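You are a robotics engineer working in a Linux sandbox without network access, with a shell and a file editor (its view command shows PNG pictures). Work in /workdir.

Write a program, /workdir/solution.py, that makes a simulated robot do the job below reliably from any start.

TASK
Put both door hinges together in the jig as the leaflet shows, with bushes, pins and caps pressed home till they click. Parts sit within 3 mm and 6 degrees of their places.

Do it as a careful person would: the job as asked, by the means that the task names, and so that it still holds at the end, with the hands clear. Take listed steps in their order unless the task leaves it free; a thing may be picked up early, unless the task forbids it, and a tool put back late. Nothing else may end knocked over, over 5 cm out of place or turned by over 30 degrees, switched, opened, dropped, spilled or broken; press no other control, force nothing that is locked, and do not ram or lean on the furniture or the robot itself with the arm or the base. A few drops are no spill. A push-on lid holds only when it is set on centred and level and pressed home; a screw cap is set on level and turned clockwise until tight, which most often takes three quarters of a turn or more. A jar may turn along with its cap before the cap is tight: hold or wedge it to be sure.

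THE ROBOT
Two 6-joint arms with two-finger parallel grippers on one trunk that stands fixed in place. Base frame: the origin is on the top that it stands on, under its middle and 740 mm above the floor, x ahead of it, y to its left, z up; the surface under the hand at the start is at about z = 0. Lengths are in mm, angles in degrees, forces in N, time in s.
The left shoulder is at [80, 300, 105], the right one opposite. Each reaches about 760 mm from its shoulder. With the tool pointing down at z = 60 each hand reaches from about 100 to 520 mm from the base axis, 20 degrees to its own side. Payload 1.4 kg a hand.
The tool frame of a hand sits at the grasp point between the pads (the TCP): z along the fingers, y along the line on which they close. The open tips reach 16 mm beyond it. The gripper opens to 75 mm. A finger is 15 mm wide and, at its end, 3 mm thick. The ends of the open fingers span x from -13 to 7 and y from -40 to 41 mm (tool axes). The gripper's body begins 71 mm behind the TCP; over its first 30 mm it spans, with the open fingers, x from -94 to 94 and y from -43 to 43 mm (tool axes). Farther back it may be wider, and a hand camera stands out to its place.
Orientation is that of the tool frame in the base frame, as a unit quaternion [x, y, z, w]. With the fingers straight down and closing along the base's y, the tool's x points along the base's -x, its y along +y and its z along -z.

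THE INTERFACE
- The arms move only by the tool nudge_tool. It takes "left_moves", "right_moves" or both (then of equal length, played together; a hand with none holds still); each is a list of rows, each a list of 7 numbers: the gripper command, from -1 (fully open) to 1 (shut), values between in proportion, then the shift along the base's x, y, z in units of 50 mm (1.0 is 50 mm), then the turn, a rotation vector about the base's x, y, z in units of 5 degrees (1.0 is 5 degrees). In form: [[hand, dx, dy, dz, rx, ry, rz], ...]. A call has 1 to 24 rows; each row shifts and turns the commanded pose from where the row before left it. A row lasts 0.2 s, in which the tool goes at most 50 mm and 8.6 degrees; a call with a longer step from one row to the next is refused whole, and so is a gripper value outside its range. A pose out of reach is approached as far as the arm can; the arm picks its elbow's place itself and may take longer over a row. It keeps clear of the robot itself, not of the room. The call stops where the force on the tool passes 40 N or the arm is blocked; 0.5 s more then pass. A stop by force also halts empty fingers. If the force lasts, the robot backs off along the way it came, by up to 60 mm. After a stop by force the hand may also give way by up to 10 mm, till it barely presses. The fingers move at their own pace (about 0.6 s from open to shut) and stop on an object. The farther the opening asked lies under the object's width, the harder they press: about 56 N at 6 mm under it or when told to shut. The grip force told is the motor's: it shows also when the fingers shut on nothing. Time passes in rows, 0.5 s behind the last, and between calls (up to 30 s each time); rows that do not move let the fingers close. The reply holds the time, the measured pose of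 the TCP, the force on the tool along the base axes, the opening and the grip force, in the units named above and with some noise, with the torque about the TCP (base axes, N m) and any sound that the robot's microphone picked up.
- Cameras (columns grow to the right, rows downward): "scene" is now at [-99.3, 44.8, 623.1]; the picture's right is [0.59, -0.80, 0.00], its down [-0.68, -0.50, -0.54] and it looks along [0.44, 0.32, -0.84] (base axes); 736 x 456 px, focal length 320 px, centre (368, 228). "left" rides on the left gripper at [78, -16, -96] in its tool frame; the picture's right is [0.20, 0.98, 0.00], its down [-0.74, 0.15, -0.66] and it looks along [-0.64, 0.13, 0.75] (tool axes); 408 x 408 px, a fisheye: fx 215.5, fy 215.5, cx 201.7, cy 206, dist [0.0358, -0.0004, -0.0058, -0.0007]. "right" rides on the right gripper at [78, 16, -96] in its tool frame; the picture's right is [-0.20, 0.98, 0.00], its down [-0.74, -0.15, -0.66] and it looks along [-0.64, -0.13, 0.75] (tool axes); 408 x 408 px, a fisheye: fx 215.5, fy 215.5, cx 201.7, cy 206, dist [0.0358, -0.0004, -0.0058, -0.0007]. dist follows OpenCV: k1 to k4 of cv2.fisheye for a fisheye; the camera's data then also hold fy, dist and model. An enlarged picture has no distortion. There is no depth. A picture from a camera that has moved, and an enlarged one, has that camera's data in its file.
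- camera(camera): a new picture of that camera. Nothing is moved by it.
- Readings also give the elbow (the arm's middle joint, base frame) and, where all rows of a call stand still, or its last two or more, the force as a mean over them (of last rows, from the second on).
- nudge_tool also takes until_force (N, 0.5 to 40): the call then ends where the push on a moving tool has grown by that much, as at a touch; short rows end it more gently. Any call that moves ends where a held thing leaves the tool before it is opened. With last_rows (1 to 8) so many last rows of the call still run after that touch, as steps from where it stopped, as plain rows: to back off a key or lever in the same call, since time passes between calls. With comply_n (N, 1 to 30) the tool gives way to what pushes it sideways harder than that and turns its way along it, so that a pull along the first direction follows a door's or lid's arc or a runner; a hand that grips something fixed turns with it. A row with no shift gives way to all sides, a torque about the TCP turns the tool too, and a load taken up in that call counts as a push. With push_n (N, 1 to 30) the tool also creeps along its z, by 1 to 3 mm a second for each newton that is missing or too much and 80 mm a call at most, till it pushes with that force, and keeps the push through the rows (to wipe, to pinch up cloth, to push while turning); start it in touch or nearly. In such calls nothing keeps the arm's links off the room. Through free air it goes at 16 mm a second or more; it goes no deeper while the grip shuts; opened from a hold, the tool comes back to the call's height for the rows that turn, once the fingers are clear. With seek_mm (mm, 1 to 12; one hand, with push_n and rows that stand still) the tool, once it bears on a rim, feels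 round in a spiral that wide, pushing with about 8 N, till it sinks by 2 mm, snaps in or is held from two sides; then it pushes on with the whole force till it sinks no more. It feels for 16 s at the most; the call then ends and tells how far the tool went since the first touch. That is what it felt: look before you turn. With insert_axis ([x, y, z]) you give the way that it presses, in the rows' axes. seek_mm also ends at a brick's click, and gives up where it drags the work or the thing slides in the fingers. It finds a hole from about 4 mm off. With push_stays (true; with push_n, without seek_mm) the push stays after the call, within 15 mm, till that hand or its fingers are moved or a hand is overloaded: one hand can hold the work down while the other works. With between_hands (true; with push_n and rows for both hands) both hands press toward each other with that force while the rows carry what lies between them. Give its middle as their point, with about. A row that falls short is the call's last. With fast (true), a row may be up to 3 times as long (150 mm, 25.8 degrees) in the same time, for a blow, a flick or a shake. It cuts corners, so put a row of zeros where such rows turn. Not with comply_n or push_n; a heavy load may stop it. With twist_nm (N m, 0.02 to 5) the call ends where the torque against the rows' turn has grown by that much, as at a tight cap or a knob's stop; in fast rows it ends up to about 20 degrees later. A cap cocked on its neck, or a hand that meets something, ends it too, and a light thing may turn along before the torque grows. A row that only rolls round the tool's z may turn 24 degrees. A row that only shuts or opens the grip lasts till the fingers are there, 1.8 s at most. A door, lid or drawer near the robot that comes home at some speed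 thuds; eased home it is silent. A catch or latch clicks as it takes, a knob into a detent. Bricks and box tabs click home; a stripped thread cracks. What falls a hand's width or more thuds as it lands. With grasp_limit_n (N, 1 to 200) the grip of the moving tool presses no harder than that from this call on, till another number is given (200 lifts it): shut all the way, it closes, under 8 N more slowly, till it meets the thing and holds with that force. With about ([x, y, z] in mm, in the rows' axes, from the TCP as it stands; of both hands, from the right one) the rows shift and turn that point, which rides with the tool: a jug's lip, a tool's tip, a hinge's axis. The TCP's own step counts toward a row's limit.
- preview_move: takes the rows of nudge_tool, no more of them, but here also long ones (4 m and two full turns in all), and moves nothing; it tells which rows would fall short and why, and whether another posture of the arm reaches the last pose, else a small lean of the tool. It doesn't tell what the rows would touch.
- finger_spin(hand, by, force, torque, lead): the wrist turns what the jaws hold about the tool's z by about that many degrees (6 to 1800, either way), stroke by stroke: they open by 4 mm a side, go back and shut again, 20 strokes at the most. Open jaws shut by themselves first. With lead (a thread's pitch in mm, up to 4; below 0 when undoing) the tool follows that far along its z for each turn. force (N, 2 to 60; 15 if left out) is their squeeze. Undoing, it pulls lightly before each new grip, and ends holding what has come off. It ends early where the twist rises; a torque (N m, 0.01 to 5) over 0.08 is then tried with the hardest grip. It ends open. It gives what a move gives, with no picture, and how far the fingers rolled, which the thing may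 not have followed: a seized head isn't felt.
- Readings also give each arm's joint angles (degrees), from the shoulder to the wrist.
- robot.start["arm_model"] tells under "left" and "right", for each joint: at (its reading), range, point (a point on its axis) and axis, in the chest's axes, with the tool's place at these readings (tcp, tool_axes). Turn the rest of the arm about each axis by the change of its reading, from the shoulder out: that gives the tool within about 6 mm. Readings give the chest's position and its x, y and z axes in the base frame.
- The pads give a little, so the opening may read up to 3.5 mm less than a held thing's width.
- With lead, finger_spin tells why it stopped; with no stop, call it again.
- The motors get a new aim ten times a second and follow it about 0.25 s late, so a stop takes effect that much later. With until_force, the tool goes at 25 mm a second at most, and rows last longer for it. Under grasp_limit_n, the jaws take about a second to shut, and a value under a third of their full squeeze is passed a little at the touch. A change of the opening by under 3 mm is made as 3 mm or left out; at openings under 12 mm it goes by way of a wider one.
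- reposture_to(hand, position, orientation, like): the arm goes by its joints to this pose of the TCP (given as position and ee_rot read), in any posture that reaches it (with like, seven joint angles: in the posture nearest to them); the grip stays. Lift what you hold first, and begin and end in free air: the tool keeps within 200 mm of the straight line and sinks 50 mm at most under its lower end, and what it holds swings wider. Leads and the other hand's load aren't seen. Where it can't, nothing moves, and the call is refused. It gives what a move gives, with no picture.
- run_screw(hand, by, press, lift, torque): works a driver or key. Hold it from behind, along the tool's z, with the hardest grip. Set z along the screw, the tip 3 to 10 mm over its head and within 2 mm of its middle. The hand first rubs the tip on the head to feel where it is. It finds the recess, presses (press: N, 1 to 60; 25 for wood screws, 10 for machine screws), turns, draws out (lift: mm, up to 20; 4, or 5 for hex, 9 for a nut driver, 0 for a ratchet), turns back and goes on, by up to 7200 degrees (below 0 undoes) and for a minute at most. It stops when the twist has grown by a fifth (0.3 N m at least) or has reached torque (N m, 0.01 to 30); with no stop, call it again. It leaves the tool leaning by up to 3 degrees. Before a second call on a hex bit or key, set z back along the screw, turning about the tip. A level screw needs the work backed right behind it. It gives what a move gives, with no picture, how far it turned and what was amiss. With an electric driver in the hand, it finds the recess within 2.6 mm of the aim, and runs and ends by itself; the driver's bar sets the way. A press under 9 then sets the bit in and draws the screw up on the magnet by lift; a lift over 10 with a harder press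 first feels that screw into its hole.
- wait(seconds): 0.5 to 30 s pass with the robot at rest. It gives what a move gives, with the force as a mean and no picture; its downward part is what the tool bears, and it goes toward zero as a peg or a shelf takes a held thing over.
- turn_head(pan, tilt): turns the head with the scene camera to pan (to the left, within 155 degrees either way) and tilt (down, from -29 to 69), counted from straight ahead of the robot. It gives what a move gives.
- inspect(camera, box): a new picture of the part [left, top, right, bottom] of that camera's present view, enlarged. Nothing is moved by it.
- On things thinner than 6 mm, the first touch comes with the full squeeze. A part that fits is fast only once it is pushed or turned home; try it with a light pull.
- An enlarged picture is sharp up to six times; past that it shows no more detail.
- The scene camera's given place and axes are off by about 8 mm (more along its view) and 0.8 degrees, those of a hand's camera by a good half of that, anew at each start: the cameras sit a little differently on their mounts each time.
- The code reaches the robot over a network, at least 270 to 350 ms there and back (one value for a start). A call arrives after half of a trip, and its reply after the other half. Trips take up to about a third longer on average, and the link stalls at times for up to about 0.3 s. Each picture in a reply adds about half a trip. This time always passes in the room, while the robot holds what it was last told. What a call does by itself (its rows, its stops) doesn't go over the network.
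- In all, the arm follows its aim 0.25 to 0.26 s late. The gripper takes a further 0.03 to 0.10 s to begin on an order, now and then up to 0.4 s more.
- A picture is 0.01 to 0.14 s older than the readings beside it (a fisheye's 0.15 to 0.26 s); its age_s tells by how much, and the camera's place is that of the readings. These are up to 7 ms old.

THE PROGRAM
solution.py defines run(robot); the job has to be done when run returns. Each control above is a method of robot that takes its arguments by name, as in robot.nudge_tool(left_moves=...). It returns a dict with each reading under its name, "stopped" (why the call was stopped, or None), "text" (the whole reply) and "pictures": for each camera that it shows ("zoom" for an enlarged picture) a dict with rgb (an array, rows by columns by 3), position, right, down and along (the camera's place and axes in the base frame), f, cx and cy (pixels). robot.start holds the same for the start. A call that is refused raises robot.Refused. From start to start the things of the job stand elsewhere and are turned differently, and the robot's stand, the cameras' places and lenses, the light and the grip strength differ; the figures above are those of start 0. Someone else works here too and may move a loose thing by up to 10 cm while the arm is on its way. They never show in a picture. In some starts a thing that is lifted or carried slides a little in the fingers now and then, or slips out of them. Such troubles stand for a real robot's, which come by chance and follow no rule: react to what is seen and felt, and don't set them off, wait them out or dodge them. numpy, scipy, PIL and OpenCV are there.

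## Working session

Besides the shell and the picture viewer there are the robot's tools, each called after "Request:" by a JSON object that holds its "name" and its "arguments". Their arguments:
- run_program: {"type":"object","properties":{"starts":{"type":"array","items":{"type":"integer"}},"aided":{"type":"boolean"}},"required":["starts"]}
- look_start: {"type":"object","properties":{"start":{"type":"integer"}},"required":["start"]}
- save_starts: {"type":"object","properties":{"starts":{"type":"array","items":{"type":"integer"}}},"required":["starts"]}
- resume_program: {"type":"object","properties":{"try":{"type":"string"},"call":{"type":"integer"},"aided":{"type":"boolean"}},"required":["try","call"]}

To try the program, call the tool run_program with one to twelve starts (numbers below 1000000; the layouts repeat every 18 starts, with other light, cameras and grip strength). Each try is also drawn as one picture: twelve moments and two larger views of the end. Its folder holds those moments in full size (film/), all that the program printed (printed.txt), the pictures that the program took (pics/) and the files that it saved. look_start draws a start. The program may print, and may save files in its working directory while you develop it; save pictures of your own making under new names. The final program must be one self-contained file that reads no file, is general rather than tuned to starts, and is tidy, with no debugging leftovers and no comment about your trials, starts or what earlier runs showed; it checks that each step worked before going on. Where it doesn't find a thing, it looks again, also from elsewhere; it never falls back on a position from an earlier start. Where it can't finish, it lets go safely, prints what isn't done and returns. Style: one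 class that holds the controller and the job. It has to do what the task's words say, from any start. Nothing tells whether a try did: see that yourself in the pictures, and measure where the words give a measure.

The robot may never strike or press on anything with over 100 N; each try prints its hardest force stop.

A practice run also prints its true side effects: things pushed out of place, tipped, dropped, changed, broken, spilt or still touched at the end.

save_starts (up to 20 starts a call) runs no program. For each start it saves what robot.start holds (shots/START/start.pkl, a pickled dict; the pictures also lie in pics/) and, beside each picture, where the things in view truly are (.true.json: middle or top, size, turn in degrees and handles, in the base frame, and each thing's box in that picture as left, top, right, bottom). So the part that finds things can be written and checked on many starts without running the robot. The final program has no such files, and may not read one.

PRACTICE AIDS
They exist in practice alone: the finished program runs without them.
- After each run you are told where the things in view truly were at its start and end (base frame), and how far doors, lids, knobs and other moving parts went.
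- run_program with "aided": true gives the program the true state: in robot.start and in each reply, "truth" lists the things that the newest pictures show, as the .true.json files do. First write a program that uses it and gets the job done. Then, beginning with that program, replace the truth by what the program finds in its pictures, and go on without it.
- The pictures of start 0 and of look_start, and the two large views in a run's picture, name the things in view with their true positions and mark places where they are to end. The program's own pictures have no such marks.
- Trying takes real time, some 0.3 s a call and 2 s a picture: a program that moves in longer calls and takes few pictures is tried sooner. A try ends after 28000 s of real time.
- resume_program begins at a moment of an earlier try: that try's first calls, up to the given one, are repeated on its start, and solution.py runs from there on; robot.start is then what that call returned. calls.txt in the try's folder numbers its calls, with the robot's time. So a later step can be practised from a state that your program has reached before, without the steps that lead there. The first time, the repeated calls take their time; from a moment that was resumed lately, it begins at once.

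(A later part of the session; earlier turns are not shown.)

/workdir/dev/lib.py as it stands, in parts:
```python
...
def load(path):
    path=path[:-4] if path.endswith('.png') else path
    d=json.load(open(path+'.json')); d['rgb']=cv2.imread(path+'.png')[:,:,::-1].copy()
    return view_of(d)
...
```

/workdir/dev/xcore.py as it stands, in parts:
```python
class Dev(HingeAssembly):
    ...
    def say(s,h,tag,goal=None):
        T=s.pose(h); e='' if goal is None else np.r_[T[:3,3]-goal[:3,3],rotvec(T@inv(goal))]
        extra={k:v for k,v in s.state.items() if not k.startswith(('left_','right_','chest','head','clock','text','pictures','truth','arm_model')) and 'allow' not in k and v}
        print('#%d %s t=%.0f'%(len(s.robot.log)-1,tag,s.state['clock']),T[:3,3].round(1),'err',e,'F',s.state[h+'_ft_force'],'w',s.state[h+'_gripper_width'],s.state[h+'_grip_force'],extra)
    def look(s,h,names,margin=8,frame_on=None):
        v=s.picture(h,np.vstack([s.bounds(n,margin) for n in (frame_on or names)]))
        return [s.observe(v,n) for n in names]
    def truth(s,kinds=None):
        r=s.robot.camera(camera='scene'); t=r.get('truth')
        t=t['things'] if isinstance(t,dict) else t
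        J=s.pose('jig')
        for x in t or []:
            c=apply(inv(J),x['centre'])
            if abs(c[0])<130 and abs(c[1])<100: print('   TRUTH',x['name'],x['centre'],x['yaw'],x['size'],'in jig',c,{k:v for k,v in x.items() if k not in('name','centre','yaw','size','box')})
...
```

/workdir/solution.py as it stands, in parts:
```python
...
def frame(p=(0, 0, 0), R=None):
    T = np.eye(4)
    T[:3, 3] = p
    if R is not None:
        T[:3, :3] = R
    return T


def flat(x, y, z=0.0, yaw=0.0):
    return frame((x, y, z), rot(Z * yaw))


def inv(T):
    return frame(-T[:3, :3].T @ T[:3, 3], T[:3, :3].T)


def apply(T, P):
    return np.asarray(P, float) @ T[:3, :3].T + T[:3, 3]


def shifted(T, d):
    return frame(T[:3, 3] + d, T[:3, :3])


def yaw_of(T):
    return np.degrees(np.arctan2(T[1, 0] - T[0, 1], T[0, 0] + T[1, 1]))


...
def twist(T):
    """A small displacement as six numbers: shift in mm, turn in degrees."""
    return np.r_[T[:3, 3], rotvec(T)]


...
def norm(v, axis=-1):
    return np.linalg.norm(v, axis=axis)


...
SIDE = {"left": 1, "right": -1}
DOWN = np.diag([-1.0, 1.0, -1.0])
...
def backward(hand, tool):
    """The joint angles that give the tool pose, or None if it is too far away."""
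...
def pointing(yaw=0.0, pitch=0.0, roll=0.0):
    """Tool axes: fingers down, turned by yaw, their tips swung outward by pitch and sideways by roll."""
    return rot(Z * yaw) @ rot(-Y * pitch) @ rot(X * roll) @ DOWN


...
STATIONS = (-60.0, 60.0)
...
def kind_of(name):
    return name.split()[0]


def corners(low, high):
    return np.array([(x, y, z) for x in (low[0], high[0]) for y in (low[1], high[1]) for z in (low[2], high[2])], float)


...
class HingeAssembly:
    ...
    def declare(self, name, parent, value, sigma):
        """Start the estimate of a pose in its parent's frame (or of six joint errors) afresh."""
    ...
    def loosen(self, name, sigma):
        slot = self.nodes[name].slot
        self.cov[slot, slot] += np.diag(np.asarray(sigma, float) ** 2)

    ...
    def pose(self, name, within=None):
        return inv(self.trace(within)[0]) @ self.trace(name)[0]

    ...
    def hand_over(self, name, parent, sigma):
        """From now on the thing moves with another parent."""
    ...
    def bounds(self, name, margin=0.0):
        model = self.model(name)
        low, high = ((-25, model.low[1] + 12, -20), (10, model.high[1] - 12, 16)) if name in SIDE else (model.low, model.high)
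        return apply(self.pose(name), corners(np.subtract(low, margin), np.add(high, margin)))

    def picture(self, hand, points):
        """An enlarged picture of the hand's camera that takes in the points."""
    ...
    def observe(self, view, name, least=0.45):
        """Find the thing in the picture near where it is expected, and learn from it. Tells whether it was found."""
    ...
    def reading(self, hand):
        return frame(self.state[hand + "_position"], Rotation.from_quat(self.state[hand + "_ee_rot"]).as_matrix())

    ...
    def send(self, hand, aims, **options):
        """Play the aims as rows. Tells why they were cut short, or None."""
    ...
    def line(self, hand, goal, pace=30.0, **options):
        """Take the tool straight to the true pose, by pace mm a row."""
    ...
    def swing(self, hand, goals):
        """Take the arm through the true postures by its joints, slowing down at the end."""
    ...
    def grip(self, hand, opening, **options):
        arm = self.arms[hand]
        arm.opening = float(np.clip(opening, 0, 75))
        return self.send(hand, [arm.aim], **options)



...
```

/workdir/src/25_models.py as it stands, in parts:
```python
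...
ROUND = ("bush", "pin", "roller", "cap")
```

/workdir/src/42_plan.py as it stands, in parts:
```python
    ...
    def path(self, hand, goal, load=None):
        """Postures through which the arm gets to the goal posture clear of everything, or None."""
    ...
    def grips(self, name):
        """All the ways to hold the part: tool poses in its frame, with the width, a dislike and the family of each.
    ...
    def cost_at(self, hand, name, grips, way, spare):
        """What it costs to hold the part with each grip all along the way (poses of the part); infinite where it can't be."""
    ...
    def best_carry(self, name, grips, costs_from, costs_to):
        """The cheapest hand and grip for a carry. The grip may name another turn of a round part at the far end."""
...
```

```bash
cd /workdir; cat src/42_plan.py dev/xcore.py dev/x1.py dev/rec.py dev/simplan.py
```

```text
    # -------------------------------------------------------------- planning
    def room(self, hand, postures, opening, margin=0.0, load=None, skip=()):
        """For each true posture, how many mm the arm (and its load: a name and a pose in the tool frame) has to spare.

        The fingers and the load are to keep the margin from the things on the bench."""
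        other = "right" if hand == "left" else "left"
        read = postures - self.joint_errors(hand, self.arms[hand].joints)
        room = np.minimum(own_room(hand, read, opening) - 4, own_room(hand, postures, opening) + 2)
        room = np.minimum(room, 4 * (joint_room(hand, read) - 1.5))
        frames, coarse = chain(hand, postures), arm_balls(hand, opening)
        P = place_balls(frames, coarse)
        far = arm_balls(other, 75)
        between = norm(P[:, :, None] - place_balls(chain(other, self.true_joints(other)), far)) - far[:, 4] - coarse[:, 4, None]
        room = np.minimum(room, between.min((1, 2)) - 25)
        if self.wall is not None:
            room = np.minimum(room, (P @ self.wall[:3] + self.wall[3] - coarse[:, 4]).min(1) - 15)
        coarse = coarse[(coarse[:, 0] > 0) & ((coarse[:, 0] < 6) | (coarse[:, 3] < -50))]
        balls = [finger_balls(opening), coarse + [0, 0, 0, 0, 5]]
        if load:
            points = apply(load[1], self.model(load[0]).P[::7])
            balls.append(np.c_[np.full(len(points), 6), points, np.zeros(len(points))])
            room = np.minimum(room, self.room_of_load(hand, frames, place_balls(frames, balls[-1])) - margin)
        balls = np.vstack(balls)
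        P, radius = place_balls(frames, balls), balls[:, 4] + margin
        room = np.minimum(room, (P[..., 2] - radius).min(1))
        for name in self.things():
            if name not in skip and self.nodes[name].parent != hand and not (load and name == load[0]):
                gap = gap_to(self.model(name), apply(inv(self.pose(name)), P)) - radius
                room = np.minimum(room, gap.min(1) - 10 * (name == "leaflet"))
        return room

    @staticmethod
    def room_of_load(hand, frames, P):
        shoulder = frames[1][:, None, :3, 3]
        rods = MAST + [(foot(hand) * [1, 1, 0], foot(hand) - 35 * Z, 34)]
        return np.min([rod_distance(P, a, b) - r for a, b, r in rods] + [norm(P - shoulder) - 42], axis=0).min(1)

    def path(self, hand, goal, load=None):
        """Postures through which the arm gets to the goal posture clear of everything, or None."""
        start, opening = self.true_joints(hand), max(self.arms[hand].opening, self.state[hand + "_gripper_width"])
        ends = forward(hand, np.array([start, goal]))
        at_ends = self.room(hand, np.array([start, goal]), opening, 10, load).clip(None, 0) - 1

        def free(a, b):
            count = int(np.abs(b - a).max() / 2.5) + 2
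            postures = a + (b - a) * np.linspace(0, 1, count)[:, None]
            away = norm(forward(hand, postures)[:, None, :3, 3] - ends[:, :3, 3])
            return (self.room(hand, postures, opening, 10, load) > (at_ends + 0.1 * away).min(1).clip(None, 0)).all()

        if free(start, goal):
            return [goal]
        rng, count = np.random.default_rng(0), 600
        mixed = start + (goal - start) * rng.uniform(-0.1, 1.1, (count, 6))
        tools = [frame(foot(hand) * [1, 1, 0] + rot(Z * turn) @ (rng.uniform(130, 430), 0, rng.uniform(90, 230)),
                       pointing(turn, rng.uniform(-10, 40))) for turn in mixed[:, 0]]
        vias = backward(hand, np.array(tools))
        vias[:, 5] = mixed[:, 5]
        lifted = backward(hand, np.array([shifted(T, Z * z) for T in ends for z in (20, 40, 70)]))
        vias = np.vstack([lifted, vias])
        vias = vias[self.room(hand, vias, opening, 10, load) > 0]
        weight = np.array([1, 1, 1, 0.7, 0.5, 0.3])
        out, back = (vias[np.argsort(norm((vias - end) * weight))[:40]] for end in (start, goal))
        out, back = ([via for via in near if free(end, via)][:8] for near, end in ((out, start), (back, goal)))
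        pairs = sorted(((a, b) for a in out for b in back), key=lambda pair: norm(np.diff([start, *pair, goal], axis=0) * weight).sum())
        for a, b in pairs[:30]:
            if free(a, b):
                return [a, goal] if free(a, goal) else [b, goal] if free(start, b) else [a, b, goal]
        for via in vias[np.argsort(norm((vias - (start + goal) / 2) * weight))[:80]]:
            a, b = (next((v for v in near[:4] if free(v, via)), None) for near in (out, back))
            if a is not None and b is not None:
                return [a, via, b, goal]
        return None

    def grips(self, name):
        """All the ways to hold the part: tool poses in its frame, with the width, a dislike and the family of each.

        Grips of one family differ only by a turn about a round part's axis."""
        kind, rows = kind_of(name), []
        for point, line, width, dislike in PINCHES[kind]:
            for pitch in range(-35, 41, 5):
                family = len(rows)
                for yaw in range(0, 360, 15) if line is None else (line + 90, line - 90):
                    R = pointing(yaw, pitch)
                    rows.append((frame(point - R @ PAD, R), width, dislike + (pitch / 10) ** 2, family if kind in ROUND else len(rows)))
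        pose, width, dislike, family = map(np.array, zip(*rows))
        own = [gap_to(SHAPES[kind], apply(G, finger_balls(w + 5)[:, 1:4])).min() for G, w in zip(pose, width)]
        keep = np.array(own) > 1.5
        return SimpleNamespace(pose=pose[keep], width=width[keep], dislike=dislike[keep], family=family[keep])

    def cost_at(self, hand, name, grips, way, spare):
        """What it costs to hold the part with each grip all along the way (poses of the part); infinite where it can't be."""
        postures = np.stack([backward(hand, pose @ grips.pose) for pose in way], 1)
        room = 4 * (joint_room(hand, postures).min(1) - 1)
        for width in set(grips.width):
            k = np.flatnonzero((grips.width == width) & (room > 0))
            if len(k):
                room[k] = self.room(hand, postures[k].reshape(-1, 6), width + spare, 0.7, skip=[name]).reshape(len(k), -1).min(1)
        ease = np.minimum(joint_room(hand, postures).min(1), own_room(hand, postures, 30).min(1))
        return np.where(room > 0, 4 / (np.abs(room) + 1) + 40 / (ease.clip(0) + 3) + np.abs(postures[:, 0, 5]) / 150, np.inf)

    def best_carry(self, name, grips, costs_from, costs_to):
        """The cheapest hand and grip for a carry. The grip may name another turn of a round part at the far end."""
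        best = SimpleNamespace(cost=np.inf)
        for hand in SIDE:
            total = (costs_from[hand] + grips.dislike)[:, None] + costs_to[hand] + np.where(grips.family[:, None] == grips.family, 0, np.inf)
            i, j = np.unravel_index(total.argmin(), total.shape)
            if total[i, j] < best.cost:
                best = SimpleNamespace(cost=total[i, j], hand=hand, take=grips.pose[i], give=grips.pose[j], width=grips.width[i])
        return best


class Dev(HingeAssembly):
    count=0
    def trail(s,what,*a):
        if what=='observe':
            view,name,prior,fit,surprise,others=a
            print('   #%d see %-9s found %.2f n %3d surprise %4.1f'%(len(s.robot.log)-1,name,fit.found,fit.count,surprise),twist(inv(prior)@fit.pose))
            s.robot.note('observe',name,prior,fit.pose,fit.found,{n:s.pose(n,view.camera) for n in s.things()+list(SIDE)},s.state[view.camera.split()[0]+'_gripper_width'] if view.camera[0]!='s' else 0,view.camera)
        else: print('#%d'%(len(s.robot.log)-1),what,*a)
    def say(s,h,tag,goal=None):
        T=s.pose(h); e='' if goal is None else np.r_[T[:3,3]-goal[:3,3],rotvec(T@inv(goal))]
        extra={k:v for k,v in s.state.items() if not k.startswith(('left_','right_','chest','head','clock','text','pictures','truth','arm_model')) and 'allow' not in k and v}
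        print('#%d %s t=%.0f'%(len(s.robot.log)-1,tag,s.state['clock']),T[:3,3].round(1),'err',e,'F',s.state[h+'_ft_force'],'w',s.state[h+'_gripper_width'],s.state[h+'_grip_force'],extra)
    def look(s,h,names,margin=8,frame_on=None):
        v=s.picture(h,np.vstack([s.bounds(n,margin) for n in (frame_on or names)]))
        return [s.observe(v,n) for n in names]
    def truth(s,kinds=None):
        r=s.robot.camera(camera='scene'); t=r.get('truth')
        t=t['things'] if isinstance(t,dict) else t
        J=s.pose('jig')
        for x in t or []:
            c=apply(inv(J),x['centre'])
            if abs(c[0])<130 and abs(c[1])<100: print('   TRUTH',x['name'],x['centre'],x['yaw'],x['size'],'in jig',c,{k:v for k,v in x.items() if k not in('name','centre','yaw','size','box')})
    def over(s,h,goal,z=115):
        T=s.pose(h); up=lambda A: backward(h,frame((*A[:2,3],max(z,A[2,3])),A[:3,:3]))
        if T[2,3]<z-10: s.line(h,frame((*T[:2,3],z),T[:3,:3]))
        r=s.swing(h,[up(goal),backward(h,goal)] if goal[2,3]<z else [backward(h,goal)])
        if r: print('!!',r)


def main(robot):
    d=Dev(robot); h='left'
    d.declare('jig',None,flat(176,-38,0,-90),(6,6,.5,.1,.1,1.5))
    for n,(x,y,a) in {'body 0':(286,191,-93),'body 1':(289,295,-125)}.items(): d.declare(n,None,flat(x,y,0,a)@frame((0,-19.5,0)),(2,2,.2,.1,.1,1))
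    for n,(x,y,a) in {'fork 0':(26,162,-68),'fork 1':(152,156,-55)}.items(): d.declare(n,None,flat(x,y,0,a)@frame((0,18,0)),(2,2,.2,.1,.1,1))
    d.arms[h].opening=40
    d.over(h,frame((330,100,110),pointing(-20))); print(d.look(h,[h],10))
    d.over(h,frame((210,0,120),pointing(-20))); print(d.look(h,['jig'],10))
    for i,sx in ((0,-60),(1,60)):
        n='body %d'%i; G=frame((0,30,34),pointing(-90))
        d.arms[h].opening=36
        goal=shifted(d.pose(n)@G,50*Z); d.over(h,goal); d.say(h,'hover',goal); print(d.look(h,[n],15))
        goal=shifted(d.pose(n)@G,12*Z); d.line(h,goal,15); d.say(h,'near',goal); print(d.look(h,[n,h],8))
        goal=d.pose(n)@G; d.line(h,goal,5); d.say(h,'at',goal)
        d.grip(h,0); d.say(h,'shut',goal); d.hand_over(n,h,(2,1,1,2,2,3)); print(twist(G@d.pose(n,h)))
        d.line(h,shifted(d.pose(h),25*Z),10); d.say(h,'lift'); print(d.look(h,[n],8),twist(G@d.pose(n,h)))
        place=lambda dz: d.pose('jig')@flat(sx,15.3,PLATE_TOP+4.8+dz)@inv(d.pose(n,h))
        goal=place(40); d.over(h,goal); d.say(h,'over',goal); print(d.look(h,['jig',n],5))
        for dz in (28,24,21):
            goal=place(dz); d.line(h,goal,4); d.say(h,'step',goal); d.look(h,['jig',n],5); print('  in jig',twist(inv(flat(sx,15.3,PLATE_TOP+4.8))@d.pose(n,'jig')))
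        for dz in (12,-4):
            goal=place(dz); d.line(h,goal,4); d.say(h,'down',goal); d.look(h,['jig',n],5); print('  in jig',twist(inv(flat(sx,15.3,PLATE_TOP+4.8))@d.pose(n,'jig')))
        d.line(h,d.pose(h)); d.grip(h,26); d.say(h,'open'); d.hand_over(n,'jig',(1,1,1,1,1,1))
        d.line(h,shifted(d.pose(h),45*Z),12); d.look(h,['jig',n],5); print('  in jig',twist(inv(flat(sx,15.3,PLATE_TOP+4.8))@d.pose(n,'jig')))
    d.over(h,frame((330,200,120),pointing(-20))); d.truth()
    print(d.nodes['left offsets'].value,twist(inv(MOUNT[h])@d.nodes['left camera'].value),twist(d.pose('jig')))


# ---------------------------------------------------------------- DEV ONLY
import pickle as _pickle, time as _time, traceback as _tb
np.set_printoptions(precision=2, suppress=True, linewidth=200)
class Rec:
    def __init__(s, robot):
        s._r = robot; s.start = robot.start; s.Refused = robot.Refused; s.log = [('start', {}, s._strip(robot.start))]; s.notes = []
    def _strip(s, r):
        d = {k: v for k, v in r.items() if k != 'pictures'}
        d['pictures'] = {c: {k: v for k, v in p.items() if k != 'rgb'} for c, p in r.get('pictures', {}).items()}
        return d
    def __getattr__(s, name):
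        f = getattr(s._r, name)
        def call(**k):
            try:
                r = f(**k)
            except s.Refused as e:
                s.log.append((name, k, {'refused': str(e)})); raise
            s.log.append((name, k, s._strip(r))); return r
        return call
    def note(s, *a): s.notes.append((len(s.log) - 1,) + a)
    def save(s): _pickle.dump((s.log, s.notes), open('log.pkl', 'wb'))
def run(robot):
    import signal, threading, os, sys
    r = Rec(robot); limit = globals().get('WATCHDOG', 420)
    def bark(*a): raise KeyboardInterrupt('watchdog')
    def kill(): print('WATCHDOG KILL'); sys.stdout.flush(); r.save(); os._exit(1)
    t = threading.Timer(limit + 40, kill); t.daemon = True; t.start()
    try: signal.signal(signal.SIGALRM, bark); signal.alarm(limit)
    except Exception as e: print('no alarm', e)
    t0 = _time.time()
    try: main(r)
    except BaseException: print(_tb.format_exc())
    finally:
        try: signal.alarm(0)
        except Exception: pass
        t.cancel(); r.save(); print('real %.0f s, cpu %.0f s, %d calls' % (_time.time() - t0, _time.process_time(), len(r.log)))
from lib import *
exec(''.join(open(f).read()+'\n' for f in sorted(glob.glob('/workdir/src/4*.py'))))
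L=pickle.load(open('/workdir/dev/layouts.pkl','rb'))
def world(s):
    r=SimpleNamespace(start=pickle.load(open(f'/workdir/shots/{s}/start.pkl','rb'))); d=HingeAssembly(r); J=flat(*L[s]['jig'][:2],0,L[s]['jig'][2]); sg=(1,)*6
    d.declare('jig',None,J,sg); c={}
    for t in L[s]['things']:
        k={'body leaf':'body','forked door leaf':'fork','hinge parts board':'board','leaflet':'leaflet'}.get(t['name'])
        if not k: continue
        T=flat(*t['centre'][:2],0,t['yaw'])@frame((0,{'body':-19.5,'fork':18}.get(k,0),0)); n=k if k in('board','leaflet') else '%s %d'%(k,c.setdefault(k,0)); c[k]=c.get(k,0)+1
        d.declare(n,None,T,sg)
    if 'leaflet' not in d.nodes: d.declare('leaflet',None,J@frame((0,340,0)),sg)
    for k,x,z in(('cap',-75,22),('roller',-25,22),('bush',25,22),('pin',75,5)):
        for i,y in enumerate((-40,40)): d.declare('%s %d'%(k,i),None,d.pose('board')@frame((x,y,z)),sg)
    return d
if __name__=='__main__':
  for s in map(int,sys.argv[1:]):
    d=world(s); J=d.pose('jig'); out=[]; t=time.time()
    for k,p,ways in(('body',(15.5,14.8),[(0,0),(0,35)]),('bush',(15.5,18.6),[(0,8),(0,40)]),('fork',(15.5,10),[(0,0),(-32,0),(-32,30)]),('pin',(15.5,10.5),[(0,0),(0,55)]),('roller',(-12.6,54),[(0,0),(0,32)]),('cap',(-12.6,66),[(0,0),(0,22)])):
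        for i,x in enumerate(STATIONS):
            n='%s %d'%(k,i); g=d.grips(n); A=d.pose(n); B=J@frame((x,*p))
            a={h:d.cost_at(h,n,g,[A,shifted(A,35*Z)],14) for h in SIDE}; b={h:d.cost_at(h,n,g,[B@frame((0,*w)) for w in ways],7) for h in SIDE}
            c=d.best_carry(n,g,a,b)
            if c.cost<1e9: out.append('%s%s p%.0f w%.0f c%.0f'%(n.replace(' ',''),c.hand[0].upper(),np.degrees(np.arcsin(-c.take[2,0])),c.width,c.cost))
            else: out.append('%s XX[%s]'%(n,' '.join('%d'%np.isfinite(q[h]).sum() for q in(a,b) for h in SIDE)))
            d.declare(n,None,B,(1,)*6)
    print(s,'%.0fs'%(time.time()-t),' | '.join(out))
```

```bash
cd /workdir; cat dev/lib.py dev/show.py dev/why.py; cd dev; time python3 simplan.py 0 1 2 3 4 5 6 7 8 9 10 11 12 13 14 15 16 17
```

```text
import glob,json,sys,pickle,time
for _f in sorted(glob.glob('/workdir/src/[0-3]*.py')): exec(compile(open(_f).read(),_f,'exec'))
np.set_printoptions(precision=2,suppress=True,linewidth=170)
def load(path):
    path=path[:-4] if path.endswith('.png') else path
    d=json.load(open(path+'.json')); d['rgb']=cv2.imread(path+'.png')[:,:,::-1].copy()
    return view_of(d)
def zooms(run): return sorted(glob.glob(f'/workdir/runs/{run}_*/pics/*zoom.png'))
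def overlay(view,items,sc=1,gamma=.7):
    im=cv2.resize((255*(view.rgb[:,:,::-1]/255.)**gamma).astype(np.uint8),None,fx=sc,fy=sc,interpolation=cv2.INTER_CUBIC)
    for k,(m,T) in enumerate(items):
        l=outline(view,m,T,[x for j,x in enumerate(items) if j!=k])
        for (u,v),a in zip((l.uv+.5)*sc-.5,l.alone):
            cv2.circle(im,(int(u*16),int(v*16)),10,[(255,0,255) if a else (0,0,255),(255,255,0),(0,255,0),(0,255,255),(255,128,0)][k%5],-1,cv2.LINE_AA,4)
    return im
def sheet(ims,out,cols=4):
    H=max(i.shape[0] for i in ims);W=max(i.shape[1] for i in ims)
    M=np.zeros(((len(ims)+cols-1)//cols*H,cols*W,3),np.uint8)
    for k,i in enumerate(ims): M[k//cols*H:k//cols*H+i.shape[0],k%cols*W:k%cols*W+i.shape[1]]=i
    cv2.imwrite('/workdir/'+out,M)
def shapefit(views,make,par,free,poses,rounds=(4,3,3,2,2),others=None,sig=(30,30,30,10,10,10),priors=None,shared=False,each=False):
    """joint fit of shape numbers and poses; model derivative by nearest outline point"""
    from scipy.spatial import cKDTree
    par=dict(par); poses=list(poses); others=others or [()]*len(views); priors=priors or list(poses)
    for reach in rounds:
        nf=len(free); Js=[];rs=[]
        for n,(v,o) in enumerate(zip(views,others)):
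            if each: m=make(par,n); ms=[make({**par,k:par[k]+.05},n) for k in free]
            elif n==0: m=make(par); ms=[make({**par,k:par[k]+.05}) for k in free]
            poses[n]=refine(v,m,poses[n],priors[n],sig,o,(reach,)).pose if not shared else poses[n]
            T=poses[n]; l=outline(v,m,T,o); off,st=edge_peaks(v,l,reach); vote=st*np.exp(-.5*(off/(.45*reach))**2)
            e=(vote*off).sum(1)/(vote.sum(1)+1e-9); w=np.sqrt(vote.max(1)*l.weight)
            J=np.zeros((len(e),nf+6*len(views)))
            for j,mm in enumerate(ms):
                l2=outline(v,mm,T,o); d,i=cKDTree(np.c_[l2.P,l2.normal*3]).query(np.c_[l.P,l.normal*3])
                J[:,j]=np.where(d<.4,((l2.uv[i]-l.uv)*l.normal).sum(1)/.05,0)
            C=apply(T,l.P); g=np.c_[l.normal,-(l.normal*C[:,:2]).sum(1)/C[:,2]]*(v.f/C[:,2:])@T[:3,:3]
            k=0 if shared else n
            J[:,nf+6*k:nf+6*k+6]=np.c_[g,np.radians(np.cross(l.P,g))]
            Js.append(J*w[:,None]);rs.append(e*w)
        J=np.vstack(Js);r=np.concatenate(rs);A=J.T@J+np.diag(np.r_[np.full(nf,1.),np.tile(1/np.array(sig,float)**2*.1,len(views))]);d=np.linalg.solve(A,J.T@r)
        for j,k in enumerate(free): par[k]+=float(np.clip(d[j],-.8,.8))
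        poses=[T@screw(d[nf+6*(0 if shared else n):][:6]) for n,T in enumerate(poses)]
    sd=np.sqrt(np.diag(np.linalg.inv(A)))*.4
    print('rms %.2f'%r.std(),' '.join('%s=%.2f~%.2f'%(k,par[k],sd[j]) for j,k in enumerate(free)))
    return par,poses

def unfish(p,f=400,c=(204,150),size=408):
    K=np.array([[p['f'],0,p['cx']-.5],[0,p['fy'],p['cy']-.5],[0,0,1]]); N=np.array([[f,0,c[0]-.5],[0,f,c[1]-.5],[0,0,1]])
    m=cv2.fisheye.initUndistortRectifyMap(K,np.array(p['dist'],float),np.eye(3),N,(size,size),cv2.CV_32FC1)
    return {**p,'rgb':cv2.remap(p['rgb'],*m,cv2.INTER_CUBIC),'f':f,'cx':c[0],'cy':c[1]}
def rlog(run):
    d=glob.glob(f'/workdir/runs/{run}_*')[0]; log,notes=pickle.load(open(d+'/log.pkl','rb')); return d,log,notes
def tool_of(r,h): return frame(r[h+'_position'],Rotation.from_quat(r[h+'_ee_rot']).as_matrix())
def angles(r,h):
    q=r[h+'_joint angles']; s=SIDE[h]; return np.array([-s*q[0],q[1],q[3]-90,q[4],s*(q[5]-90),-s*q[6]])
def jac(h,q):
    F=chain(h,q); p=F[-1][:3,3]; A=[T[:3,ax] for T,(o,ax) in zip(F,LINKS)]
    return np.array([np.r_[np.cross(a,p-T[:3,3]),a] for a,T in zip(A,F)]).T
def gtorque(h,q):
    F=chain(h,q); M=[(1,(0,0,132),1.47),(2,(122,0,55),.98),(3,(60,0,0),.47),(4,(30,0,0),.4),(5,(70,0,-15),.75)]
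    return np.array([sum(np.cross(apply(F[l],c)-F[j][:3,3],[0,0,-9.81*m])@(F[j][:3,:3]@LINKS[j][1]) for l,c,m in M if l>=j)/1000 for j in range(6)])
"""show.py run first last [cols scale] : overlays of the observations between two calls"""
from lib import *
run=sys.argv[1]; a,b=int(sys.argv[2]),int(sys.argv[3]); cols=int(sys.argv[4]) if len(sys.argv)>4 else 4; sc=float(sys.argv[5]) if len(sys.argv)>5 else 1
d,log,notes=rlog(run); idx=[i for i,(n,k,r) in enumerate(log) if n in('inspect','camera') and 'refused' not in r]
fs=[f for f in sorted(glob.glob(d+'/pics/*.png'),key=lambda f:int(f.split('/')[-1].split('_')[0])) if not f.split('/')[-1].startswith('000')]; ims=[]
for i,f in zip(idx,fs):
    if not a<=i<=b: continue
    N=[n for n in notes if n[0]==i and n[1]=='observe']; v=load(f)
    items={n[2]:(finger_shape(round(2*n[7])/2) if n[2] in SIDE else SHAPES[kind_of(n[2])],n[4]) for n in N}
    if N and N[0][8][0]!='s' and N[0][8].split()[0] not in items: items['f']=(finger_shape(round(2*N[0][7])/2),N[0][6][N[0][8].split()[0]])
    im=overlay(v,list(items.values()) if 'raw' not in sys.argv else [],sc,.6); cv2.putText(im,'%d '%i+' '.join('%s %.2f'%(n[2],n[5]) for n in N),(3,12),0,.4,(255,0,255)); ims.append(im)
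sheet(ims,'view/a.png',cols); print(len(ims))
from simplan import *
def why(d,h,n,way,spare,top=4):
    g=d.grips(n); rows=[]
    for G,w in zip(g.pose,g.width):
        q=np.array([backward(h,T@G) for T in way]); jr=joint_room(h,q).min()
        if jr<-3: continue
        P=place_balls(chain(h,q),finger_balls(w+spare)); A=arm_balls(h,w+spare); A=A[(A[:,0]>0)&((A[:,0]<6)|(A[:,3]<-50))]; Q=place_balls(chain(h,q),A)
        t={m:min(gap_to(d.model(m),apply(inv(d.pose(m)),P)).min(),(gap_to(d.model(m),apply(inv(d.pose(m)),Q))-A[:,4]-5).min())-10*(m=='leaflet') for m in d.things() if m!=n}
        t['joint']=4*(jr-1.5); t['own']=own_room(h,q,w+spare).min()-4
        rows.append((min(t.values()),'pitch %.0f roll6 %.0f w%.0f'%(np.degrees(np.arcsin(-G[2,0])),q[0,5],w),{k:round(float(v),1) for k,v in t.items() if v<4}))
    rows.sort(key=lambda r:-r[0]); print(h,n,'r=%.0f'%norm((way[0][:3,3]-foot(h))[:2]))
    for r in rows[:top]: print('   ',r[1:])
def build(d,upto):
    for k,p in (('body',(15.5,14.8)),('bush',(15.5,18.6)),('fork',(15.5,10)),('pin',(15.5,10.5)),('roller',(-12.6,54)))[:upto]:
        for i,x in enumerate(STATIONS): d.declare('%s %d'%(k,i),None,d.pose('jig')@frame((x,*p)),(1,)*6)
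if __name__=='__main__':
  for s,h,i in ((5,'left',0),(13,'right',0),(8,'right',0),(8,'right',1),(8,'left',1),(12,'left',0),(12,'right',0)):
    d=world(s); build(d,3); print('start',s,apply(inv(d.pose('jig')),foot(h))); why(d,h,'pin %d'%i,[d.pose('jig')@frame((STATIONS[i],15.5,10.5+z)) for z in(0,55)],7,3)
  for s,h,i in ((5,'left',0),(2,'left',1),(13,'right',0)):
    d=world(s); print('start',s); why(d,h,'body %d'%i,[d.pose('jig')@frame((STATIONS[i],15.5,14.8+z)) for z in(0,35)],7,3)
0 6s body0L p-5 w15 c9 | body1L p-5 w26 c13 | bush0L p-0 w22 c7 | bush1L p-0 w22 c6 | fork0L p5 w30 c4 | fork1L p5 w30 c6 | pin0L p-0 w18 c12 | pin1L p-0 w18 c10 | roller0L p-0 w24 c7 | roller1L p-0 w24 c7 | cap0L p-0 w16 c8 | cap1L p-0 w16 c7
1 7s body0L p10 w15 c6 | body1L p10 w15 c7 | bush0R p5 w22 c5 | bush1R p5 w22 c5 | fork0L p-0 w30 c6 | fork1L p-0 w30 c6 | pin0R p-0 w18 c9 | pin1R p-0 w18 c8 | roller0R p-0 w24 c7 | roller1R p-0 w24 c7 | cap0R p-0 w16 c8 | cap1R p-0 w16 c7
2 5s body0L p-10 w15 c10 | body1L p-10 w15 c12 | bush0L p-0 w22 c6 | bush1L p-0 w22 c6 | fork0L p5 w30 c5 | fork1L p5 w30 c5 | pin0L p-0 w18 c9 | pin1L p-0 w18 c9 | roller0L p-0 w24 c6 | roller1L p-0 w24 c6 | cap0L p-0 w16 c7 | cap1L p-0 w16 c7
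3 6s body0R p25 w15 c14 | body 1 XX[42 43 0 12] | bush0R p5 w22 c6 | bush1R p5 w22 c6 | fork0R p-10 w30 c8 | fork1R p-5 w8 c20 | pin0R p-0 w18 c10 | pin1R p-0 w18 c10 | roller0R p-0 w24 c7 | roller1R p-0 w24 c8 | cap0R p-0 w16 c8 | cap1R p-0 w16 c8
4 7s body0R p10 w15 c6 | body1R p-5 w26 c16 | bush0R p5 w22 c5 | bush1R p5 w22 c5 | fork0R p5 w30 c5 | fork1R p-25 w8 c24 | pin0R p-0 w18 c8 | pin1R p-0 w18 c8 | roller0R p-0 w24 c7 | roller1R p-0 w24 c7 | cap0R p-0 w16 c7 | cap1R p-0 w16 c8
5 5s body0L p-10 w15 c10 | body1L p-10 w15 c10 | bush0L p-5 w22 c6 | bush1L p-0 w22 c6 | fork0L p5 w30 c5 | fork1L p5 w30 c5 | pin 0 XX[194 0 0 0] | pin1L p-0 w18 c9 | roller0L p-0 w24 c6 | roller1L p-0 w24 c6 | cap0L p-0 w16 c7 | cap1L p-0 w16 c7
6 6s body0R p10 w15 c6 | body1R p-5 w6 c11 | bush0R p5 w22 c5 | bush1R p10 w22 c6 | fork0R p-0 w30 c4 | fork1R p-0 w30 c6 | pin0R p-0 w18 c9 | pin1R p-0 w18 c11 | roller0R p-0 w24 c7 | roller1R p-0 w24 c7 | cap0R p-0 w16 c7 | cap1R p-0 w16 c8
7 6s body0L p-5 w15 c9 | body1L p-0 w26 c14 | bush0L p-0 w22 c7 | bush1L p5 w22 c6 | fork0L p5 w30 c4 | fork1L p5 w30 c6 | pin0L p-0 w18 c10 | pin1L p-0 w18 c9 | roller0L p-0 w24 c7 | roller1L p-0 w24 c7 | cap0L p-0 w16 c7 | cap1L p-0 w16 c7
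8 5s body0R p20 w15 c10 | body1R p5 w6 c16 | bush0R p5 w22 c5 | bush1R p-15 w22 c11 | fork0R p-0 w30 c5 | fork 1 XX[228 176 0 0] | pin 0 XX[0 230 0 0] | pin 1 XX[0 214 0 0] | roller0R p-10 w24 c11 | roller 1 XX[0 88 0 0] | cap0R p-10 w16 c12 | cap 1 XX[0 30 0 0]
9 6s body0L p-10 w15 c10 | body1L p-10 w15 c11 | bush0L p-0 w22 c7 | bush1L p-0 w22 c6 | fork0L p5 w30 c4 | fork1L p5 w30 c5 | pin0L p-0 w18 c11 | pin1L p-0 w18 c10 | roller0L p-0 w24 c7 | roller1L p-0 w24 c7 | cap0L p-0 w16 c7 | cap1L p-0 w16 c7
10 5s body0R p10 w15 c5 | body1R p10 w15 c7 | bush0R p5 w22 c5 | bush1R p5 w22 c5 | fork0R p10 w30 c6 | fork1R p20 w8 c20 | pin0R p-0 w18 c9 | pin1R p-0 w18 c9 | roller0R p-0 w24 c7 | roller1R p-0 w24 c7 | cap0R p-0 w16 c7 | cap1R p-0 w16 c7
11 5s body0L p-0 w15 c8 | body1L p5 w26 c12 | bush0L p10 w22 c9 | bush1L p5 w22 c7 | fork0L p5 w30 c4 | fork1L p5 w30 c6 | pin 0 XX[61 0 14 0] | pin1L p-0 w18 c11 | roller0L p-0 w24 c8 | roller1L p-0 w24 c7 | cap0L p-0 w16 c8 | cap1L p-0 w16 c8
12 6s body0L p-0 w6 c11 | body1L p10 w15 c6 | bush0L p-10 w22 c10 | bush1R p10 w22 c6 | fork 0 XX[199 0 0 0] | fork1L p-15 w8 c19 | pin 0 XX[0 232 0 0] | pin1R p-0 w18 c13 | roller 0 XX[0 118 0 0] | roller1R p-0 w24 c9 | cap 0 XX[0 83 0 0] | cap1R p-0 w16 c10
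13 6s body0R p-5 w26 c13 | body1R p-5 w15 c8 | bush0R p-5 w22 c8 | bush1R p5 w22 c6 | fork0R p-0 w30 c4 | fork1R p5 w30 c4 | pin 0 XX[226 83 0 0] | pin1R p-0 w18 c11 | roller0R p-0 w24 c7 | roller1R p-0 w24 c7 | cap0R p-0 w16 c8 | cap1R p-0 w16 c7
14 6s body0L p-5 w15 c8 | body1L p-5 w26 c13 | bush0L p-0 w22 c7 | bush1L p-0 w22 c6 | fork0L p5 w30 c4 | fork1L p5 w30 c6 | pin0L p-0 w18 c11 | pin1L p-0 w18 c10 | roller0L p-0 w24 c7 | roller1L p-0 w24 c7 | cap0L p-0 w16 c7 | cap1L p-0 w16 c7
15 6s body0L p10 w15 c7 | body1L p30 w26 c24 | bush0R p5 w22 c5 | bush1R p5 w22 c5 | fork0R p-0 w30 c5 | fork1R p-0 w30 c7 | pin0R p-0 w18 c8 | pin1R p-0 w18 c8 | roller0R p-0 w24 c7 | roller1R p-0 w24 c7 | cap0R p-0 w16 c8 | cap1R p-0 w16 c8
16 5s body0L p-5 w15 c8 | body1L p-5 w26 c13 | bush0L p-0 w22 c6 | bush1L p5 w22 c6 | fork0L p5 w30 c4 | fork1L p-0 w30 c6 | pin0L p-0 w18 c10 | pin1L p-0 w18 c9 | roller0L p-0 w24 c7 | roller1L p-0 w24 c7 | cap0L p-0 w16 c7 | cap1L p-0 w16 c7
17 6s body0R p10 w15 c5 | body1R p15 w15 c7 | bush0R p10 w22 c6 | bush1R p15 w22 c7 | fork0R p-0 w30 c5 | fork1R p20 w30 c16 | pin0R p-0 w18 c15 | pin 1 XX[0 62 0 15] | roller0R p-0 w24 c7 | roller1R p-0 w24 c8 | cap0R p-0 w16 c7 | cap1R p-0 w16 c8
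real	1m45.632s
user	1m59.287s
sys	0m2.703s
```

View /workdir/start0/pics/000_scene.png

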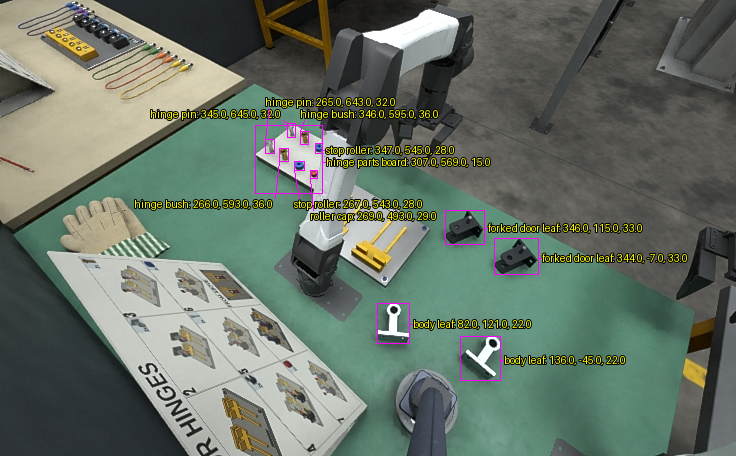

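```bash
cd /workdir; cat > dev/xjob.py <<'EOF'

SEATS={'body':(15.5,14.8),'bush':(15.5,18.6),'fork':(15.5,10),'pin':(15.5,10.5),'roller':(-12.6,54),'cap':(-12.6,66)}
WAYS={'body':[(0,0),(0,35)],'bush':[(0,8),(0,40)],'fork':[(0,0),(-32,0),(-32,30)],'pin':[(0,6),(0,55)],'roller':[(0,0),(0,32)],'cap':[(0,0),(0,22)]}
class Job(Dev):
    def from_truth(s,noise=3):
        import pickle,json
        L=LAYOUT; rng=np.random.default_rng(1); c={}
        s.declare('jig',None,flat(*L['jig'][:2],0,L['jig'][2]),(6,6,.5,.1,.1,1.5))
        for t in L['things']:
            k={'body leaf':'body','forked door leaf':'fork','hinge parts board':'board','leaflet':'leaflet'}.get(t['name'])
            if not k: continue
            T=flat(*t['centre'][:2],0,t['yaw'])@frame((0,{'body':-19.5,'fork':18}.get(k,0),0)); n=k if k in('board','leaflet') else '%s %d'%(k,c.setdefault(k,0)); c[k]=c.get(k,0)+1
            s.declare(n,None,T,(5,5,.2,.1,.1,3))
        if 'leaflet' not in s.nodes: s.declare('leaflet',None,s.pose('jig')@frame((0,340,0)),(1,)*6)
        for k,x,z in(('cap',-75,22),('roller',-25,22),('bush',25,22),('pin',75,5)):
            for i,y in enumerate((-40,40)): s.declare('%s %d'%(k,i),'board',frame((x,y,z)),(2,2,.3,.3,.3,.01))
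    def go(s,h,T,load=None):
        p=s.path(h,backward(h,T),load)
        if p is None: raise Exception('no path')
        r=s.swing(h,p)
        if r: print('!! swing',r)
    def settle(s,h,goal,tol=.4,tries=3,pace=8):
        for k in range(tries):
            r=s.line(h,goal,pace)
            if r: print('!! line',r)
            e=s.pose(h)[:3,3]-goal[:3,3]
            if norm(e[:2])<tol and abs(e[2])<2*tol: break
    def seat(s,n):
        k,i=n.split()
        if k in('body','fork'): return s.pose('jig')@frame((STATIONS[int(i)],*SEATS[k]))
        host,p={'bush':('body',(0,0,3.8)),'pin':('fork',(0,0,.5)),'roller':('fork',(0,-28.1,44)),'cap':('fork',(0,-28.1,56))}[k]
        return frame(apply(s.pose(host+' '+i),p),s.pose('jig')[:3,:3])
    def plan(s,n):
        g=s.grips(n); A=s.pose(n); B=s.seat(n)
        a={h:s.cost_at(h,n,g,[A,shifted(A,35*Z)],14) for h in SIDE}; b={h:s.cost_at(h,n,g,[B@frame((0,*w)) for w in WAYS[kind_of(n)]],7) for h in SIDE}
        c=s.best_carry(n,g,a,b); print('=====',n,c.hand,c.cost,c.width); return c
    def pick(s,n,c):
        h=c.hand; s.arms[h].opening=c.width+14
        s.go(h,shifted(s.pose(n)@c.take,45*Z)); print(s.look(h,[n],20))
        goal=shifted(s.pose(n)@c.take,14*Z); s.line(h,goal,15); s.say(h,'near',goal); print(s.look(h,[n,h],6))
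        goal=s.pose(n)@c.take; s.settle(h,goal,.8,2,5); s.say(h,'at',goal)
        s.grip(h,0); s.say(h,'shut',goal); s.hand_over(n,h,(1,1,1,2,2,3*(kind_of(n) not in ROUND)))
        s.nodes[n].value=s.nodes[n].value@c.take@inv(c.give)
        print('  in hand',twist(c.give@s.pose(n,h)))
        s.line(h,shifted(s.pose(h),30*Z),10); s.say(h,'lift'); print(s.look(h,[n,h],6),twist(c.give@s.pose(n,h)))
    def off(s,n): print('  %s off seat'%n,twist(inv(s.seat(n))@s.pose(n)),'in jig',s.pose(n,'jig')[:3,3])
    def place(s,n,h,y,z):
        T=s.pose(n,h); S=s.seat(n)@frame((0,y,z))
        if kind_of(n) in ROUND and getattr(s,'keepyaw',0): S=S@flat(0,0,0,yaw_of(inv(S)@s.pose(n)))
        return S@inv(T)
    def hosts(s,n):
        k,i=n.split(); return ['jig']+{'body':[],'bush':['body '+i],'fork':['body '+i],'pin':['fork '+i],'roller':['fork '+i],'cap':['fork '+i]}[k]
    def see(s,h,n,m=5):
        H=s.hosts(n); pts=[s.bounds(n,m),apply(s.seat(n),corners((-35,-25,0),(35,25,20)))]
        v=s.picture(h,np.vstack(pts)); r=[s.observe(v,x) for x in H+[n]]; s.off(n); return r
    def press(s,h,top,opening,R,force=30):
        s.arms[h].opening=opening
        goal=frame(top-R@(-.8,0,16),R)
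        s.line(h,shifted(goal,8*Z),10); s.settle(h,shifted(goal,3*Z),.5,3,5); s.say(h,'above',goal)
        for f in (5,10,15,20,30):
            s.send(h,[s.arms[h].aim]*4,push_n=f); s.say(h,'push %d'%f,goal); print(s.state['text'][:0],s.state[h+'_moment'])
        print(s.state['text'])
        s.arms[h].aim=s.reading(h)
        s.line(h,shifted(goal,25*Z),10); s.say(h,'off',shifted(goal,25*Z))
EOF
cat > dev/x2.py <<'EOF'

WATCHDOG=500
def main(robot):
    d=Job(robot); d.from_truth()
    for h,a in (('left',-20),('right',20)):
        d.arms[h].opening=40; s=SIDE[h]
        d.go(h,frame((330,s*150,120),pointing(a))); print(d.look(h,[h],10))
        d.go(h,frame((210,s*30-38,120),pointing(a))); print(d.look(h,['jig'],10))
        d.go(h,frame((170,s*60-38,110),pointing(3*a))); print(d.look(h,['jig'],10))
        d.go(h,frame((330,s*280,120),pointing(0)))
    n='body 0'; c=d.plan(n); h=c.hand; d.pick(n,c)
    d.go(h,d.place(n,h,0,35),(n,d.pose(n,h))); d.see(h,n)
    for z in (24,21): goal=d.place(n,h,0,z); d.settle(h,goal,.4,3,4); d.say(h,'step',goal); d.see(h,n)
    for z in (12,-3): goal=d.place(n,h,0,z); d.line(h,goal,3); d.say(h,'down',goal); d.see(h,n)
    d.line(h,d.pose(h)); d.grip(h,c.width+8); d.say(h,'open'); d.hand_over(n,'jig',(1,1,1,1,1,1))
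    d.line(h,shifted(d.pose(h),45*Z),12); d.see(h,n); d.go(h,frame((330,280,120),pointing(0))); d.truth()

    n='bush 0'; c=d.plan(n); h=c.hand; d.pick(n,c)
    d.go(h,d.place(n,h,0,40),(n,d.pose(n,h))); d.see(h,n)
    for z in (32,28.5): goal=d.place(n,h,0,z); d.settle(h,goal,.4,3,4); d.say(h,'step',goal); d.see(h,n)
    for z in (20,8): goal=d.place(n,h,0,z); d.line(h,goal,3); d.say(h,'down',goal); d.see(h,n)
    d.grip(h,c.width+8); d.say(h,'open'); d.hand_over(n,'jig',(1,1,4,1,1,0))
    d.line(h,shifted(d.pose(h),25*Z),12); d.see(h,n); d.truth()
    d.press(h,apply(d.pose(n),(0,0,28.4)),14,pointing(yaw_of(d.pose(h)@DOWN))); d.loosen(n,(.5,.5,3,1,1,0)); d.see(h,n)
    d.go(h,frame((330,-280,120),pointing(0))); d.truth()

    n='fork 0'; c=d.plan(n); h=c.hand; d.pick(n,c)
    d.go(h,d.place(n,h,-32,30),(n,d.pose(n,h))); d.see(h,n)
    for z in (12,7): goal=d.place(n,h,-32,z); d.settle(h,goal,.4,3,4); d.say(h,'step',goal); d.see(h,n)
    for y,z in ((-32,-2),(-20,-2),(-8,-2),(3,-2)): goal=d.place(n,h,y,z); d.line(h,goal,3); d.say(h,'down',goal); d.see(h,n)
    d.line(h,d.pose(h)); d.grip(h,c.width+8); d.say(h,'open'); d.hand_over(n,'jig',(1,1,1,1,1,1))
    d.line(h,shifted(d.pose(h),45*Z),12); d.see(h,n); d.go(h,frame((330,280,120),pointing(0))); d.truth()

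    n='pin 0'; c=d.plan(n); h=c.hand; d.pick(n,c)
    d.go(h,d.place(n,h,0,55),(n,d.pose(n,h))); d.see(h,n)
    for z in (49,45.5): goal=d.place(n,h,0,z); d.settle(h,goal,.4,3,4); d.say(h,'step',goal); d.see(h,n)
    for z in (36,20,8): goal=d.place(n,h,0,z); d.line(h,goal,3); d.say(h,'down',goal); d.see(h,n)
    d.grip(h,c.width+8); d.say(h,'open'); d.hand_over(n,'jig',(1,1,4,1,1,0))
    d.line(h,shifted(d.pose(h),25*Z),12); d.see(h,n); d.truth()
    d.press(h,apply(d.pose(n),(0,0,54)),0,pointing(yaw_of(d.pose(h)@DOWN))); d.loosen(n,(.5,.5,3,1,1,0)); d.see(h,n); d.truth()

    n='roller 0'; c=d.plan(n); h=c.hand; d.pick(n,c)
    d.go(h,d.place(n,h,0,34),(n,d.pose(n,h))); d.see(h,n)
    for z in (26,23): goal=d.place(n,h,0,z); d.settle(h,goal,.4,3,4); d.say(h,'step',goal); d.see(h,n)
    for z in (14,2): goal=d.place(n,h,0,z); d.line(h,goal,3); d.say(h,'down',goal); d.see(h,n)
    d.grip(h,c.width+8); d.say(h,'open'); d.hand_over(n,'jig',(1,1,2,1,1,0))
    d.line(h,shifted(d.pose(h),35*Z),12); d.see(h,n); d.truth()

    n='cap 0'; c=d.plan(n); h=c.hand; d.pick(n,c)
    d.go(h,d.place(n,h,0,24),(n,d.pose(n,h))); d.see(h,n)
    for z in (15,11): goal=d.place(n,h,0,z); d.settle(h,goal,.4,3,4); d.say(h,'step',goal); d.see(h,n)
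    for z in (5,0): goal=d.place(n,h,0,z); d.line(h,goal,3); d.say(h,'down',goal); d.see(h,n)
    d.grip(h,c.width+8); d.say(h,'open'); d.hand_over(n,'jig',(1,1,3,1,1,0))
    d.line(h,shifted(d.pose(h),25*Z),12); d.see(h,n); d.truth()
    d.press(h,apply(d.pose(n),(0,0,11.8)),0,pointing(yaw_of(d.pose(h)@DOWN))); d.loosen(n,(.5,.5,3,1,1,0)); d.see(h,n)
    d.go(h,frame((330,-280,120),pointing(0))); d.truth()
EOF
cat > mkx.sh <<'EOF'
#!/bin/bash
cd /workdir; for f in src/[0-3]*.py; do cat $f; echo; echo; done > solution.py; for f in src/4*.py; do cat $f; echo; done >> solution.py; cat dev/xcore.py dev/xjob.py dev/$1 dev/rec.py >> solution.py
python3 -c "
import pickle,numpy as np
L=pickle.load(open('dev/layouts.pkl','rb'))[${2:-1}]
print('LAYOUT=',dict(jig=[float(v) for v in L['jig']],things=[dict(name=t['name'],centre=[float(v) for v in t['centre']],yaw=float(t['yaw'])) for t in L['things']]))" >> solution.py
python3 -c "
import time;t=time.time();exec(open('solution.py').read());print('ok',time.time()-t)"
EOF
./mkx.sh x2.py 1; tail -1 solution.py
```

```text
ok 1.1010377407073975
LAYOUT= {'jig': [176.0, -40.0, 270.0], 'things': [{'name': 'body leaf', 'centre': [286.0, 191.0, 22.0], 'yaw': -93.0}, {'name': 'forked door leaf', 'centre': [26.0, 162.0, 33.0], 'yaw': -68.0}, {'name': 'stop roller', 'centre': [210.0, -361.0, 28.0], 'yaw': 120.0}, {'name': 'body leaf', 'centre': [289.0, 295.0, 22.0], 'yaw': -125.0}, {'name': 'forked door leaf', 'centre': [152.0, 156.0, 33.0], 'yaw': -55.0}, {'name': 'stop roller', 'centre': [279.0, -320.0, 28.0], 'yaw': 120.0}, {'name': 'hinge bush', 'centre': [235.0, -404.0, 36.0], 'yaw': 120.0}, {'name': 'hinge pin', 'centre': [260.0, -447.0, 32.0], 'yaw': 120.0}, {'name': 'roller cap', 'centre': [185.0, -317.0, 29.0], 'yaw': 120.0}, {'name':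 'hinge bush', 'centre': [304.0, -364.0, 36.0], 'yaw': 120.0}, {'name': 'hinge pin', 'centre': [329.0, -407.0, 32.0], 'yaw': 120.0}, {'name': 'roller cap', 'centre': [254.0, -277.0, 29.0], 'yaw': 120.0}, {'name': 'hinge parts board', 'centre': [257.0, -362.0, 15.0], 'yaw': -60.0}, {'name': 'leaflet', 'centre': [510.0, -56.0, 133.0], 'yaw': -95.0}, {'name': 'work gloves', 'centre': [549.0, -512.0, 13.0], 'yaw': -98.0}]}
```

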